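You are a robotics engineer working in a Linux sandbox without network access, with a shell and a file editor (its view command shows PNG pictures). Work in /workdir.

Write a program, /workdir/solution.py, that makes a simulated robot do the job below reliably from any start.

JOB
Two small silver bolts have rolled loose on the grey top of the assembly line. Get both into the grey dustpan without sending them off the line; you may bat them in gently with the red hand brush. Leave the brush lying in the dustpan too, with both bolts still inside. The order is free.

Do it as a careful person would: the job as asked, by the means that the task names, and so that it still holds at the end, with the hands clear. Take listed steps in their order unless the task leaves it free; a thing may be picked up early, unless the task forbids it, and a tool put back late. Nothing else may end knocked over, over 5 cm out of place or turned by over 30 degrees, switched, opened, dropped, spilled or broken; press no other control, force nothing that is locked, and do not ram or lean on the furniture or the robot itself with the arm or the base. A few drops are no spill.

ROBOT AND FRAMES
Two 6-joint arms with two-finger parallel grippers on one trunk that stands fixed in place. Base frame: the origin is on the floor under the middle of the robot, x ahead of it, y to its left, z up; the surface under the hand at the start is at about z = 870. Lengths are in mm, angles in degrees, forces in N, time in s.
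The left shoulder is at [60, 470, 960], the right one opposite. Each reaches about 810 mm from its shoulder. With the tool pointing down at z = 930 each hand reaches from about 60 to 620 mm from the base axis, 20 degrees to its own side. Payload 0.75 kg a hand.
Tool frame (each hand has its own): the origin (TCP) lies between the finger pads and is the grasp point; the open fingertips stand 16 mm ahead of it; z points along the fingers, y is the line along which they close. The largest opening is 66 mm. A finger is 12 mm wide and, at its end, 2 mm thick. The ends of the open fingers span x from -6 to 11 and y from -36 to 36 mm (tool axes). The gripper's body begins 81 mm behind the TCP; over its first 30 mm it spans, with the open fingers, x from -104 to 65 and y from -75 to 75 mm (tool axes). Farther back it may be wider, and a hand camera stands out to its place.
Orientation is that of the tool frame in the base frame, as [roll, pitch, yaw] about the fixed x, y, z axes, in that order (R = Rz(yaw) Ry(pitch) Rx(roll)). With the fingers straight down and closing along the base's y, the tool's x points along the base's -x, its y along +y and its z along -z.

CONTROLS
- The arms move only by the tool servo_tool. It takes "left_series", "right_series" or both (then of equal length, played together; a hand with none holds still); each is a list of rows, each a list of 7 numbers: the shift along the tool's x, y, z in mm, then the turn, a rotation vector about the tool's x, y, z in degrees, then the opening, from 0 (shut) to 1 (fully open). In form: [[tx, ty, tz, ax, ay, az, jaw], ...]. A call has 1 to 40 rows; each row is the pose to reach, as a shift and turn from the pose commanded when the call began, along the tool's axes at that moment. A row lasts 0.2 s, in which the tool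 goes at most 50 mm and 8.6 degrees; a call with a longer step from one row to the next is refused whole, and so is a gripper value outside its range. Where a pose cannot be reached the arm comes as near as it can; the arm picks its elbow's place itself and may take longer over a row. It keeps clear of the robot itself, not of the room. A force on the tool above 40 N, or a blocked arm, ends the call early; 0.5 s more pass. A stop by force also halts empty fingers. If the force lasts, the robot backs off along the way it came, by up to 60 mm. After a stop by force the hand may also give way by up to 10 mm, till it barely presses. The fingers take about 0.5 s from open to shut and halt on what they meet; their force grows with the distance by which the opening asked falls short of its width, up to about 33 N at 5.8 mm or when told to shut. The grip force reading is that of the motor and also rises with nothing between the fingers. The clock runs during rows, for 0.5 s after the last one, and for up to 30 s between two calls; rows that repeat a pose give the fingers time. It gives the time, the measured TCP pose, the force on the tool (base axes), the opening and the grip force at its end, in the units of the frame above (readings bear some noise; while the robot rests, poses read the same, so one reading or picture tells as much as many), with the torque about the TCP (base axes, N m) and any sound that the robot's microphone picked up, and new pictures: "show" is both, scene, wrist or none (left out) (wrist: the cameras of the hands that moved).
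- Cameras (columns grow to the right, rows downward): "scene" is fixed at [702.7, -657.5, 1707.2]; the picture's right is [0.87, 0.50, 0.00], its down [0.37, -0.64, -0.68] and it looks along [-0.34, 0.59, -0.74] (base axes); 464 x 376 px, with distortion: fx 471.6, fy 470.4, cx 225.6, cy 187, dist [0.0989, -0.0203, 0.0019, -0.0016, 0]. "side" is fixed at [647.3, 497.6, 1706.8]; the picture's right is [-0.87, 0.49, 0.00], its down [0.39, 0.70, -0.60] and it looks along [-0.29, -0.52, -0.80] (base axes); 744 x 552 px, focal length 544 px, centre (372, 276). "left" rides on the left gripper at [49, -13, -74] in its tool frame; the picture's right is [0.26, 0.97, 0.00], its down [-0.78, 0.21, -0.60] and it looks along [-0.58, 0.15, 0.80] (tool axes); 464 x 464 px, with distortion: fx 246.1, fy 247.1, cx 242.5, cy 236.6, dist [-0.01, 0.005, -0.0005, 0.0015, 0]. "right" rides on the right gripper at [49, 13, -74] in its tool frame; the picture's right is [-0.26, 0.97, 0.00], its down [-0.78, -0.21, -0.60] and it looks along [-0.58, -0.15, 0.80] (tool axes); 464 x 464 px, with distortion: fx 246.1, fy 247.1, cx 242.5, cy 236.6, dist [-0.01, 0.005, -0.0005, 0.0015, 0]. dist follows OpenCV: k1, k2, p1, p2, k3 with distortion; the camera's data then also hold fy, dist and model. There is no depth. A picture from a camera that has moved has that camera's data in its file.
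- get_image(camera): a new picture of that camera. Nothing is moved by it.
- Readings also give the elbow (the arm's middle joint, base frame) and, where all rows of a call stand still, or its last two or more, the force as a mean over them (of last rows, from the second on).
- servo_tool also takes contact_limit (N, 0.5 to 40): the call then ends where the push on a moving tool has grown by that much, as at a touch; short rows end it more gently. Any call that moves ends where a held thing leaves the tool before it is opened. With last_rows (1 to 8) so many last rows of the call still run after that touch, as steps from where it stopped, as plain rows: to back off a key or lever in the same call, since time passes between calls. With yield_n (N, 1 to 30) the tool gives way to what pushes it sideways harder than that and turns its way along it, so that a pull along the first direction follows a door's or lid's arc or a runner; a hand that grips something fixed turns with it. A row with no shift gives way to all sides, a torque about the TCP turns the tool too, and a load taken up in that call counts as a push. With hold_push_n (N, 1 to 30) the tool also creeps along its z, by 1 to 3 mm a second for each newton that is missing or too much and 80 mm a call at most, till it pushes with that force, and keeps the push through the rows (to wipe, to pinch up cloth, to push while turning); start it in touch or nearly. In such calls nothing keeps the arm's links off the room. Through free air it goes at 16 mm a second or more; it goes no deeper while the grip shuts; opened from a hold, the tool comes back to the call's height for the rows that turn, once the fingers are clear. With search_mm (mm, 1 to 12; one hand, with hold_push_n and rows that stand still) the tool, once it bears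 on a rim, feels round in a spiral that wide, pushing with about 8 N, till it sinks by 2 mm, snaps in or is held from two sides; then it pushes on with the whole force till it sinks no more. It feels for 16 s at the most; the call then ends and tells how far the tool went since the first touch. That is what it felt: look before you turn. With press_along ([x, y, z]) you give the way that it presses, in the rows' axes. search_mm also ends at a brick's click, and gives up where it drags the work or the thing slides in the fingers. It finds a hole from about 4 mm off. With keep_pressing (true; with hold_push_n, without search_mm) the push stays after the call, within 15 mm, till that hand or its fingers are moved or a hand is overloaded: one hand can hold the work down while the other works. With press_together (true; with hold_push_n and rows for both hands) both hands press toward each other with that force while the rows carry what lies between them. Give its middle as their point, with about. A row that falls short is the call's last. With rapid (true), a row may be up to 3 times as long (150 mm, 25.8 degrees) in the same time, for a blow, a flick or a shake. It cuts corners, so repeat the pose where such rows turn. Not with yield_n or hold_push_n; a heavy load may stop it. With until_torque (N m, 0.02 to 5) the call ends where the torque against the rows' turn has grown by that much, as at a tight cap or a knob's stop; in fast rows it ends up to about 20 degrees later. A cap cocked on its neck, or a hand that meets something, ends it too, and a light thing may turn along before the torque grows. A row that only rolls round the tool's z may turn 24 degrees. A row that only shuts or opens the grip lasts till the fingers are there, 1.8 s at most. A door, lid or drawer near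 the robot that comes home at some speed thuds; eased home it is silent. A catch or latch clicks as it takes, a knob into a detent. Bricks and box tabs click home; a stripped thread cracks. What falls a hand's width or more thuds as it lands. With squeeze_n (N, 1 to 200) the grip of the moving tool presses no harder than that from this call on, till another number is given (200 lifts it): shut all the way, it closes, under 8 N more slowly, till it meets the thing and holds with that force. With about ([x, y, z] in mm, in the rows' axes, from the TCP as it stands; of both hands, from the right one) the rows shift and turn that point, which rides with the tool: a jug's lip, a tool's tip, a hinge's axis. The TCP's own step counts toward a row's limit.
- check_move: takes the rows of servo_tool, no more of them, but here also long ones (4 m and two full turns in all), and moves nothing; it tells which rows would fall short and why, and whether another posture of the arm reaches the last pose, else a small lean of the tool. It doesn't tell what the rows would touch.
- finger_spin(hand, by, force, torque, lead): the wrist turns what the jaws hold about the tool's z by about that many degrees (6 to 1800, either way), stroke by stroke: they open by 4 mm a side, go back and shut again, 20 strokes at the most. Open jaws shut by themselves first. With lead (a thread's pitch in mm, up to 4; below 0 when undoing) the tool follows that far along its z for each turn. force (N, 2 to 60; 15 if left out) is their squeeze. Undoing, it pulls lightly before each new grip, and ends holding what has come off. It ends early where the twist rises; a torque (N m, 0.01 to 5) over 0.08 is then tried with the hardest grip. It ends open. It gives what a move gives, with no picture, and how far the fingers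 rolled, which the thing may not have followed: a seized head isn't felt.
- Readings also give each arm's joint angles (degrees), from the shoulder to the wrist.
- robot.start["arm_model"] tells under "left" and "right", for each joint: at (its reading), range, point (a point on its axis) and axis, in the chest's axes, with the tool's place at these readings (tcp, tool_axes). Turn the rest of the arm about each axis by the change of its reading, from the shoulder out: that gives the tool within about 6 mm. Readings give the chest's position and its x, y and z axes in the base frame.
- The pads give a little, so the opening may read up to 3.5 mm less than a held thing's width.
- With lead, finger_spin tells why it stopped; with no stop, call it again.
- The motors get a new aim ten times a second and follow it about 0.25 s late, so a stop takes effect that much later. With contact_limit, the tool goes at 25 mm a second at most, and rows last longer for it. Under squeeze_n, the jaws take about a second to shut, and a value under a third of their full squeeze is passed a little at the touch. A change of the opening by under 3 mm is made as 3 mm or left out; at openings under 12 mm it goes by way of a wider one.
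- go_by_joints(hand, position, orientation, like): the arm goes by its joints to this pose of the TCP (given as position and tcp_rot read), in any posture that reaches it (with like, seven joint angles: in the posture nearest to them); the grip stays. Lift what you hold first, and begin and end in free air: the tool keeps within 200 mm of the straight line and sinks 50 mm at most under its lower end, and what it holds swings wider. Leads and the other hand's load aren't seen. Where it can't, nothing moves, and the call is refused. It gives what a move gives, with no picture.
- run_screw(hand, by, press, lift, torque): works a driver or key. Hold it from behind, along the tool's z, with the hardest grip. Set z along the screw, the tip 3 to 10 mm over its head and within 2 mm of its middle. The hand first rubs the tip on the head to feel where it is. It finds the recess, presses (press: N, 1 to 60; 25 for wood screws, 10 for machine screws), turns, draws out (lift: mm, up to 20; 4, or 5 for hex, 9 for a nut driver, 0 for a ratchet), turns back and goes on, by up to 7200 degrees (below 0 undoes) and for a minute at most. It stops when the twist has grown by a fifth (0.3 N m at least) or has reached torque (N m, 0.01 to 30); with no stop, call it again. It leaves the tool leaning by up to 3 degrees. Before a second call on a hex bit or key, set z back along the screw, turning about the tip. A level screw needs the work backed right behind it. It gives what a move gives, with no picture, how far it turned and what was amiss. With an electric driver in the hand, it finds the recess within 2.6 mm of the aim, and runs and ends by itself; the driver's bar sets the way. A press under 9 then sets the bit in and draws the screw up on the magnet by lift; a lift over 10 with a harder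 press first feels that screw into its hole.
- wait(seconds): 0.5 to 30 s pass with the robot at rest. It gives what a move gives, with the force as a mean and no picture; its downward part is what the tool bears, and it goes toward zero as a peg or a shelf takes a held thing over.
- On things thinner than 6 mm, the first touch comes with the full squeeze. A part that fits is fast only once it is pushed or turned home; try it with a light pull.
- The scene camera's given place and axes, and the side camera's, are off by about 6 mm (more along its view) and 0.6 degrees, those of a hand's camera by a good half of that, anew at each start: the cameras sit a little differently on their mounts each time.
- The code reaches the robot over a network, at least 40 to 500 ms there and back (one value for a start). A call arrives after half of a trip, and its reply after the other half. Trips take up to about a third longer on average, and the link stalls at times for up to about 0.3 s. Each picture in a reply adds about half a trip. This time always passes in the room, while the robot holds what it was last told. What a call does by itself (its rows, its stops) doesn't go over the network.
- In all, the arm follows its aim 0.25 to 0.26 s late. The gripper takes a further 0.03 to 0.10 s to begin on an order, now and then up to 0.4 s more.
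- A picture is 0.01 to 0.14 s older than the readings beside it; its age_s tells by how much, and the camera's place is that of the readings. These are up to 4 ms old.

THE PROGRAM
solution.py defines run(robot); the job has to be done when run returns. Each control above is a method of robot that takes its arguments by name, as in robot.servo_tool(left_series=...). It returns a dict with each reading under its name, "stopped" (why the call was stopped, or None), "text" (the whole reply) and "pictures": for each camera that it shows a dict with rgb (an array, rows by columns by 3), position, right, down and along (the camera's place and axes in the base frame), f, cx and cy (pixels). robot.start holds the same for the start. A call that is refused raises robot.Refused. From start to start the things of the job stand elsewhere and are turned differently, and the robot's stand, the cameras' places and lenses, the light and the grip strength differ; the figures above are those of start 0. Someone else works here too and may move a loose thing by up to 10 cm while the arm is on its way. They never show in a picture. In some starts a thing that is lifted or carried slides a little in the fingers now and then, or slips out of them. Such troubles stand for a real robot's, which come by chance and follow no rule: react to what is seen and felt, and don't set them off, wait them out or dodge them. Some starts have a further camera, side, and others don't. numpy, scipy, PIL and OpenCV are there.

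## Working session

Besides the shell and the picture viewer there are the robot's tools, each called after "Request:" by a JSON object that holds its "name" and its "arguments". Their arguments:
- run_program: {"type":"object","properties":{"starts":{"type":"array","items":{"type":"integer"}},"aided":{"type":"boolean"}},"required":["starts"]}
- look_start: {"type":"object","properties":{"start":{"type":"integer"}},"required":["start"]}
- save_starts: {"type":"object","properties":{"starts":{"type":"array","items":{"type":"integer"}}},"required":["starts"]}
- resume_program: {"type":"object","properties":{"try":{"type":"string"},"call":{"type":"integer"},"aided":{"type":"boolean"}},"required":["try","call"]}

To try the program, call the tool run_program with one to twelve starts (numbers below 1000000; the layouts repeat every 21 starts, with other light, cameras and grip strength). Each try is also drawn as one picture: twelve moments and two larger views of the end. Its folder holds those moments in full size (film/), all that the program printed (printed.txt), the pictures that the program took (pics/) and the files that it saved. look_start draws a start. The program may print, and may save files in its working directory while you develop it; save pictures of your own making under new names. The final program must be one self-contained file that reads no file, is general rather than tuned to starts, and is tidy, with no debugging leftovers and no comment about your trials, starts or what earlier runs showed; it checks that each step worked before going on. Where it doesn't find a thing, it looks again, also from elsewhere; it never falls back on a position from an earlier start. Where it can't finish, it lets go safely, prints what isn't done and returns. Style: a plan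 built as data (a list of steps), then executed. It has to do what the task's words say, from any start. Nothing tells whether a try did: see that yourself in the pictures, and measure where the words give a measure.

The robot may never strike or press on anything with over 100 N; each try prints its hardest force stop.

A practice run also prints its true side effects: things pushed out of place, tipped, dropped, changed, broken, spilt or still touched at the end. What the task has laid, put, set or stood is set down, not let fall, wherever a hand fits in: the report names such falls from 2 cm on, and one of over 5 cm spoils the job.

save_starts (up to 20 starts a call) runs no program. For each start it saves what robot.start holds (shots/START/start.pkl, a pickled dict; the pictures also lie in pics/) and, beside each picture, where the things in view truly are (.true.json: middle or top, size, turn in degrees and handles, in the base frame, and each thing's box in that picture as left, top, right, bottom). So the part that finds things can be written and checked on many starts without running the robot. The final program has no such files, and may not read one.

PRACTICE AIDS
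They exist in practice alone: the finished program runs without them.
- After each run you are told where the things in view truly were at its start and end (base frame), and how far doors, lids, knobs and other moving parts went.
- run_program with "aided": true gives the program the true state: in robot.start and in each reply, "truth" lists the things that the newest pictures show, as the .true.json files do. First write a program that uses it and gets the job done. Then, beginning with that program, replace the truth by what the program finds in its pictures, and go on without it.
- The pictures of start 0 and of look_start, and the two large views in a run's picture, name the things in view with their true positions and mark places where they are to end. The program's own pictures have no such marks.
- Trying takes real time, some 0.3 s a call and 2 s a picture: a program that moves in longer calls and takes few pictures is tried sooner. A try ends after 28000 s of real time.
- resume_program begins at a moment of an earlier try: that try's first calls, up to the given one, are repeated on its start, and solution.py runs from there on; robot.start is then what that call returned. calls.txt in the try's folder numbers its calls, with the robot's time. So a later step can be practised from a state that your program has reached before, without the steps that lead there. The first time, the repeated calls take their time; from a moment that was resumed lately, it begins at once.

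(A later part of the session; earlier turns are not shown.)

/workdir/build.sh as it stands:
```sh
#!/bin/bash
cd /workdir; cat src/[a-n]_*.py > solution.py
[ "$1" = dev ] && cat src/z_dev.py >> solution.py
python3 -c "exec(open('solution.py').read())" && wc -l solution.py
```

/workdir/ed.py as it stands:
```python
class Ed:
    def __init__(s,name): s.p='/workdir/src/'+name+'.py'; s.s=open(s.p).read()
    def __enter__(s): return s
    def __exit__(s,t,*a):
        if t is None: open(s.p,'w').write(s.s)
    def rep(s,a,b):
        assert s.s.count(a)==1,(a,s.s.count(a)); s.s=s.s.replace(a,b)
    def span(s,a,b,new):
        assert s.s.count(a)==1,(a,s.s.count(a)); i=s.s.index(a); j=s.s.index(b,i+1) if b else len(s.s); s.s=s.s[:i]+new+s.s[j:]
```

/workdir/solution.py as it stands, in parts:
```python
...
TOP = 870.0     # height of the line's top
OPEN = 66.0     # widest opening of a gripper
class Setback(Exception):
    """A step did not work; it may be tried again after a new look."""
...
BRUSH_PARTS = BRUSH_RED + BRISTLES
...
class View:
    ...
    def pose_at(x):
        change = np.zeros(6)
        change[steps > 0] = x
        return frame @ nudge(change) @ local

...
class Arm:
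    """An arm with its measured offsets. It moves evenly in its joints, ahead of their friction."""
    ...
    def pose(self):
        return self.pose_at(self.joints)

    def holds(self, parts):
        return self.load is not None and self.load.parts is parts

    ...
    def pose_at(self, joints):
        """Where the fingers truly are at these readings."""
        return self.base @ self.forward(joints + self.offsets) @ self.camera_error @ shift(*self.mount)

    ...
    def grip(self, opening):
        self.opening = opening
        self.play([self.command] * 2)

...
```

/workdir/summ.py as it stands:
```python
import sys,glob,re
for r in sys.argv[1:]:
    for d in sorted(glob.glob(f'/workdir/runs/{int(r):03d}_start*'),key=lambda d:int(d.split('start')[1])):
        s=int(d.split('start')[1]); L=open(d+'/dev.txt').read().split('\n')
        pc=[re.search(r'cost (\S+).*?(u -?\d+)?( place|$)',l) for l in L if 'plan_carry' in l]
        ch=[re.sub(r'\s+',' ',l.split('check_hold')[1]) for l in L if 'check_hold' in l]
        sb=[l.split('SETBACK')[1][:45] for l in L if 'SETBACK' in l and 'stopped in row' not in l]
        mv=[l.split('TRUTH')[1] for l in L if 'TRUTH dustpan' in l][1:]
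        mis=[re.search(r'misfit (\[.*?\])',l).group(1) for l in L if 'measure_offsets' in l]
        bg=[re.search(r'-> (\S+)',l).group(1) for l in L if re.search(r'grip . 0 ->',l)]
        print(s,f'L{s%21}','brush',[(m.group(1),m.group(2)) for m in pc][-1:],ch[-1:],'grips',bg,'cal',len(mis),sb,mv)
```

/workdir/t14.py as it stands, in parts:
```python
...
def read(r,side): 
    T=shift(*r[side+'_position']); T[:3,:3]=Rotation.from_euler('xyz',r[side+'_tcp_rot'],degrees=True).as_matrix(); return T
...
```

View /workdir/v/a.png

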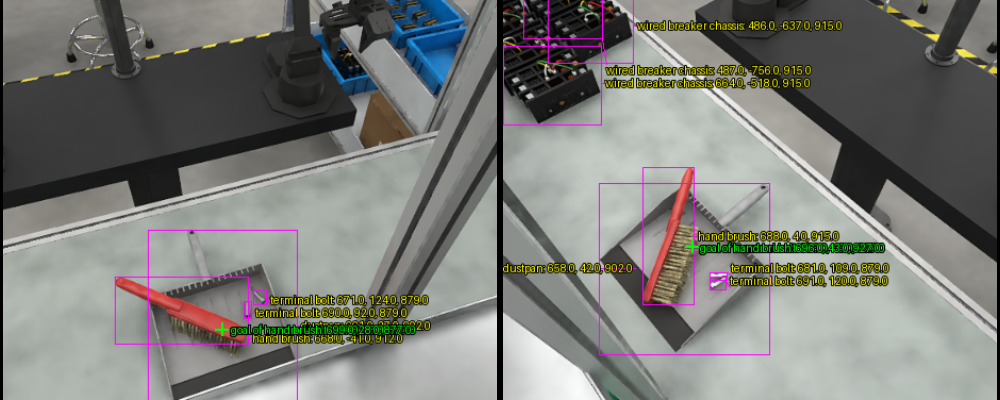

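```bash
cd /workdir; cat > e73.py <<'E'
from ed import Ed
with Ed('h_plans') as e:
    e.rep("(3 if upright else 0.8) * abs(roll)","(7 if upright else 0.8) * abs(roll)")
E
python3 e73.py && ./build.sh dev; python3 - <<'E'
import glob,re,collections
C=collections.defaultdict(list);n=0
for d in sorted(glob.glob('/workdir/runs/0[123]*_start*')):
    r=int(d.split('/')[-1][:3]); s=int(d.split('start')[1])
    if r<16 or r==29: continue
    try: L=open(d+'/printed.txt').read().split('\n')
    except: continue
    n+=1
    for m in {l.split(': ',1)[1][:50] for l in L if l.startswith('Setback')}: C[m].append(f'{r}.{s}(L{s%21})')
print(n)
for m,v in C.items(): print(m,len(v),' '.join(v)[:260])
E
```

```text
1829 solution.py
82
the left arm stopped in row 10 (left hand): the fo 2 16.17(L17) 16.38(L17)
the left arm stopped in row 7 (left hand): the for 1 16.17(L17)
the left arm stopped in row 6 (left hand): the for 1 16.17(L17)
the left arm stopped in row 9 (left hand): the for 1 16.17(L17)
the brush was not found 1 16.24(L3)
the bolt is no longer where it was seen 1 16.27(L6)
no place for the bolt is within reach 1 16.27(L6)
the brush cannot be brought to the pan 7 16.27(L6) 16.6(L6) 20.69(L6) 26.213(L3) 28.258(L6) 28.300(L6) 30.300(L6)
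the fingers missed the bolt 1 16.29(L8)
the brush is no longer where it was seen 1 16.29(L8)
the left arm stopped in row 3 (left hand): the for 1 16.38(L17)
the right arm stopped in row 7 (right hand): the f 1 16.39(L18)
the right arm stopped in row 13 (right hand): the  1 16.39(L18)
the right arm stopped in row 15 (right hand): the  1 16.6(L6)
the left arm stopped (left hand): the force on the 2 20.59(L17) 20.80(L17)
the right arm stopped (right hand): the force on t 2 20.60(L18) 20.69(L6)
the right arm stopped in row 6 (right hand): the f 3 20.69(L6) 25.153(L6) 27.228(L18)
the right hand's views of the dustpan do not agree 1 20.69(L6)
no place for the brush is within reach 2 20.69(L6) 28.258(L6)
the left arm stopped in row 1 (left hand): the for 1 25.153(L6)
the left hand has no way to look there 1 26.213(L3)
the fingers missed the brush 1 28.300(L6)
```

Request:
{"name": "run_program", "arguments": {"starts": [399,400,401,402,403,404,406,407,408,409,410,411], "aided": true}}

```text
start 399: the program ran to its end; ended at 276 s after 120 calls; force stops 0; side effects: none; picture: runs/034_start399/film.png
truly, at the start (base frame, mm): terminal bolt middle [554.0, 283.0, 875.0], turned 167.0 degrees; dustpan middle [560.0, -15.0, 902.0], turned 85.0 degrees; terminal bolt middle [525.0, 203.0, 875.0], turned -139.0 degrees; hand brush middle [403.0, -360.0, 909.0], turned 47.0 degrees
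truly, at the end (base frame, mm): terminal bolt middle [570.0, -5.0, 879.0], turned 114.0 degrees; dustpan middle [560.0, -15.0, 902.0], turned 85.0 degrees; terminal bolt middle [612.0, 25.0, 879.0], turned 142.0 degrees; hand brush middle [511.0, 6.0, 912.0], turned 37.0 degrees; wired breaker chassis middle [336.0, -686.0, 915.0], turned -89.0 degrees; wired breaker chassis middle [514.0, -568.0, 915.0], turned -91.0 degrees; wired breaker chassis middle [518.0, -686.0, 915.0], turned -91.0 degrees; wired breaker chassis middle [338.0, -806.0, 915.0], turned -89.0 degrees
Both bolts and the brush lie in the dustpan.
pics 24 cpu 37

start 400: the program ran to its end; ended at 361 s after 134 calls; force stops 0; side effects: none; picture: runs/034_start400/film.png
truly, at the start (base frame, mm): terminal bolt middle [317.0, 210.0, 875.0], turned 117.0 degrees; dustpan middle [534.0, -44.0, 902.0], turned 9.0 degrees; terminal bolt middle [470.0, 291.0, 875.0], turned -19.0 degrees; hand brush middle [403.0, -324.0, 909.0], turned -21.0 degrees
truly, at the end (base frame, mm): terminal bolt middle [579.0, 45.0, 879.0], turned 122.0 degrees; dustpan middle [534.0, -44.0, 902.0], turned 9.0 degrees; terminal bolt middle [552.0, 14.0, 879.0], turned -73.0 degrees; hand brush middle [560.0, -97.0, 912.0], turned 56.0 degrees; wired breaker chassis middle [336.0, -687.0, 915.0], turned -89.0 degrees; wired breaker chassis middle [514.0, -568.0, 915.0], turned -91.0 degrees; wired breaker chassis middle [518.0, -686.0, 915.0], turned -92.0 degrees; wired breaker chassis middle [337.0, -806.0, 915.0], turned -89.0 degrees
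Both bolts and the brush lie in the dustpan.
pics 27 cpu 36

start 401: the program ran to its end; ended at 299 s after 123 calls; force stops 0; side effects: none; picture: runs/034_start401/film.png
truly, at the start (base frame, mm): terminal bolt middle [628.0, 144.0, 875.0], turned -4.0 degrees; dustpan middle [524.0, -30.0, 902.0], turned 5.0 degrees; terminal bolt middle [690.0, 319.0, 875.0], turned 86.0 degrees; hand brush middle [638.0, -286.0, 909.0], turned 155.0 degrees
truly, at the end (base frame, mm): terminal bolt middle [545.0, 40.0, 879.0], turned -34.0 degrees; dustpan middle [524.0, -30.0, 902.0], turned 5.0 degrees; terminal bolt middle [581.0, 49.0, 879.0], turned 112.0 degrees; hand brush middle [616.0, -9.0, 913.0], turned -127.0 degrees; wired breaker chassis middle [436.0, -687.0, 915.0], turned -89.0 degrees; wired breaker chassis middle [614.0, -568.0, 915.0], turned -91.0 degrees
Both bolts and the brush lie in the dustpan.
pics 25 cpu 40

start 402: the program ran to its end; ended at 313 s after 122 calls; force stops 0; side effects: none; picture: runs/034_start402/film.png
truly, at the start (base frame, mm): terminal bolt middle [508.0, 264.0, 875.0], turned -87.0 degrees; dustpan middle [520.0, -10.0, 902.0], turned -2.0 degrees; terminal bolt middle [642.0, 301.0, 875.0], turned -6.0 degrees; hand brush middle [737.0, -257.0, 909.0], turned -153.0 degrees
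truly, at the end (base frame, mm): terminal bolt middle [553.0, 31.0, 879.0], turned -58.0 degrees; dustpan middle [520.0, -10.0, 902.0], turned -2.0 degrees; terminal bolt middle [547.0, 64.0, 879.0], turned 1.0 degrees; hand brush middle [594.0, 13.0, 913.0], turned -122.0 degrees; wired breaker chassis middle [486.0, -686.0, 915.0], turned -89.0 degrees
Both bolts and the brush lie in the dustpan.
pics 24 cpu 33

start 403: the program ran to its end; ended at 301 s after 123 calls; force stops 0; side effects: none; picture: runs/034_start403/film.png
truly, at the start (base frame, mm): terminal bolt middle [395.0, 292.0, 875.0], turned 43.0 degrees; dustpan middle [496.0, 36.0, 902.0], turned 4.0 degrees; terminal bolt middle [647.0, 210.0, 875.0], turned -43.0 degrees; hand brush middle [593.0, -245.0, 909.0], turned -21.0 degrees
truly, at the end (base frame, mm): terminal bolt middle [488.0, 102.0, 879.0], turned 2.0 degrees; dustpan middle [496.0, 36.0, 902.0], turned 4.0 degrees; terminal bolt middle [538.0, 88.0, 879.0], turned -43.0 degrees; hand brush middle [516.0, -30.0, 912.0], turned 51.0 degrees; wired breaker chassis middle [386.0, -637.0, 915.0], turned -89.0 degrees; wired breaker chassis middle [564.0, -518.0, 915.0], turned -91.0 degrees; wired breaker chassis middle [387.0, -756.0, 915.0], turned -89.0 degrees; wired breaker chassis middle [568.0, -636.0, 915.0], turned -92.0 degrees
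Both bolts and the brush lie in the dustpan.
pics 27 cpu 40

start 404: the program ran to its end; ended at 327 s after 113 calls; force stops 0; side effects: none; picture: runs/034_start404/film.png
truly, at the start (base frame, mm): terminal bolt middle [453.0, 274.0, 875.0], turned 2.0 degrees; dustpan middle [452.0, 100.0, 902.0], turned 0.0 degrees; terminal bolt middle [528.0, 272.0, 875.0], turned -104.0 degrees; hand brush middle [456.0, -170.0, 909.0], turned 128.0 degrees
truly, at the end (base frame, mm): terminal bolt middle [470.0, 164.0, 879.0], turned -35.0 degrees; dustpan middle [453.0, 101.0, 902.0], turned 0.0 degrees; terminal bolt middle [478.0, 109.0, 879.0], turned -41.0 degrees; hand brush middle [477.0, 33.0, 912.0], turned 48.0 degrees; wired breaker chassis middle [336.0, -587.0, 915.0], turned -89.0 degrees; wired breaker chassis middle [514.0, -468.0, 915.0], turned -91.0 degrees; wired breaker chassis middle [337.0, -706.0, 915.0], turned -89.0 degrees; wired breaker chassis middle [518.0, -586.0, 915.0], turned -92.0 degrees; wired breaker chassis middle [515.0, -703.0, 915.0], turned -89.0 degrees
Both bolts and the brush lie in the dustpan.
pics 24 cpu 48

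start 406: the program ran to its end; ended at 276 s after 125 calls; force stops 0; side effects: none; picture: runs/034_start406/film.png
truly, at the start (base frame, mm): terminal bolt middle [575.0, 228.0, 875.0], turned 26.0 degrees; dustpan middle [559.0, 0.0, 902.0], turned 176.0 degrees; terminal bolt middle [645.0, 290.0, 875.0], turned 55.0 degrees; hand brush middle [495.0, -335.0, 909.0], turned -90.0 degrees
truly, at the end (base frame, mm): terminal bolt middle [514.0, 78.0, 879.0], turned -12.0 degrees; dustpan middle [559.0, 0.0, 902.0], turned 176.0 degrees; terminal bolt middle [556.0, -39.0, 879.0], turned -48.0 degrees; hand brush middle [544.0, 26.0, 912.0], turned -136.0 degrees; wired breaker chassis middle [386.0, -736.0, 915.0], turned -89.0 degrees; wired breaker chassis middle [564.0, -618.0, 915.0], turned -91.0 degrees
Both bolts and the brush lie in the dustpan.
pics 24 cpu 22

start 407: the program ran to its end; ended at 311 s after 128 calls; force stops 0; side effects: none; picture: runs/034_start407/film.png
truly, at the start (base frame, mm): terminal bolt middle [540.0, 199.0, 875.0], turned -31.0 degrees; dustpan middle [552.0, 50.0, 902.0], turned 0.0 degrees; terminal bolt middle [614.0, 203.0, 875.0], turned -56.0 degrees; hand brush middle [646.0, -208.0, 909.0], turned 22.0 degrees
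truly, at the end (base frame, mm): terminal bolt middle [551.0, 109.0, 879.0], turned 62.0 degrees; dustpan middle [552.0, 50.0, 902.0], turned 0.0 degrees; terminal bolt middle [586.0, 105.0, 879.0], turned -3.0 degrees; hand brush middle [570.0, -15.0, 912.0], turned 48.0 degrees; wired breaker chassis middle [436.0, -636.0, 915.0], turned -89.0 degrees; wired breaker chassis middle [614.0, -518.0, 915.0], turned -91.0 degrees; wired breaker chassis middle [438.0, -756.0, 915.0], turned -89.0 degrees; wired breaker chassis middle [618.0, -636.0, 915.0], turned -91.0 degrees
Both bolts and the brush lie in the dustpan.
pics 26 cpu 40

start 408: the program ran to its end; ended at 290 s after 133 calls; force stops 0; side effects: none; picture: runs/034_start408/film.png
truly, at the start (base frame, mm): terminal bolt middle [571.0, 308.0, 875.0], turned 143.0 degrees; dustpan middle [609.0, 52.0, 902.0], turned 164.0 degrees; terminal bolt middle [662.0, 298.0, 875.0], turned -18.0 degrees; hand brush middle [518.0, -289.0, 909.0], turned 16.0 degrees
truly, at the end (base frame, mm): terminal bolt middle [602.0, 41.0, 879.0], turned 133.0 degrees; dustpan middle [609.0, 52.0, 902.0], turned 164.0 degrees; terminal bolt middle [572.0, 1.0, 879.0], turned -45.0 degrees; hand brush middle [528.0, 42.0, 913.0], turned 44.0 degrees; wired breaker chassis middle [436.0, -687.0, 915.0], turned -89.0 degrees; wired breaker chassis middle [614.0, -568.0, 915.0], turned -91.0 degrees
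Both bolts and the brush lie in the dustpan.
pics 24 cpu 30

start 409: the program ran to its end; ended at 336 s after 135 calls; force stops 0; side effects: none; picture: runs/034_start409/film.png
truly, at the start (base frame, mm): terminal bolt middle [369.0, 185.0, 875.0], turned 150.0 degrees; dustpan middle [588.0, -13.0, 902.0], turned -92.0 degrees; terminal bolt middle [613.0, 245.0, 875.0], turned -106.0 degrees; hand brush middle [425.0, -325.0, 909.0], turned 26.0 degrees
truly, at the end (base frame, mm): terminal bolt middle [512.0, -66.0, 879.0], turned 131.0 degrees; dustpan middle [588.0, -13.0, 902.0], turned -92.0 degrees; terminal bolt middle [529.0, -41.0, 879.0], turned -38.0 degrees; hand brush middle [552.0, -99.0, 913.0], turned 27.0 degrees; wired breaker chassis middle [336.0, -687.0, 915.0], turned -89.0 degrees; wired breaker chassis middle [514.0, -568.0, 915.0], turned -91.0 degrees; wired breaker chassis middle [518.0, -686.0, 915.0], turned -92.0 degrees; wired breaker chassis middle [337.0, -806.0, 915.0], turned -89.0 degrees
Both bolts and the brush lie in the dustpan.
pics 28 cpu 40

start 410: the program ran to its end; ended at 355 s after 139 calls; force stops 0; side effects: none; picture: runs/034_start410/film.png
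truly, at the start (base frame, mm): terminal bolt middle [648.0, 218.0, 875.0], turned 32.0 degrees; dustpan middle [482.0, -61.0, 902.0], turned -12.0 degrees; terminal bolt middle [549.0, 161.0, 875.0], turned -155.0 degrees; hand brush middle [634.0, -275.0, 909.0], turned 175.0 degrees
truly, at the end (base frame, mm): terminal bolt middle [492.0, 26.0, 878.0], turned -21.0 degrees; dustpan middle [482.0, -61.0, 902.0], turned -12.0 degrees; terminal bolt middle [522.0, -7.0, 879.0], turned 163.0 degrees; hand brush middle [564.0, -40.0, 913.0], turned -132.0 degrees; wired breaker chassis middle [436.0, -736.0, 915.0], turned -89.0 degrees; wired breaker chassis middle [614.0, -618.0, 915.0], turned -91.0 degrees
Both bolts and the brush lie in the dustpan.
pics 27 cpu 32

start 411: the program ran to its end; ended at 260 s after 117 calls; force stops 0; side effects: none; picture: runs/034_start411/film.png
truly, at the start (base frame, mm): terminal bolt middle [472.0, 301.0, 875.0], turned -12.0 degrees; dustpan middle [499.0, 71.0, 902.0], turned -178.0 degrees; terminal bolt middle [685.0, 253.0, 875.0], turned 103.0 degrees; hand brush middle [508.0, -225.0, 909.0], turned -14.0 degrees
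truly, at the end (base frame, mm): terminal bolt middle [488.0, 31.0, 879.0], turned -30.0 degrees; dustpan middle [499.0, 70.0, 902.0], turned -178.0 degrees; terminal bolt middle [468.0, -6.0, 879.0], turned 96.0 degrees; hand brush middle [424.0, 31.0, 913.0], turned 62.0 degrees; wired breaker chassis middle [336.0, -587.0, 915.0], turned -89.0 degrees; wired breaker chassis middle [514.0, -468.0, 915.0], turned -91.0 degrees; wired breaker chassis middle [337.0, -706.0, 915.0], turned -89.0 degrees; wired breaker chassis middle [518.0, -586.0, 915.0], turned -92.0 degrees; wired breaker chassis middle [515.0, -703.0, 915.0], turned -89.0 degrees
Both bolts and the brush lie in the dustpan.
pics 24 cpu 21
```

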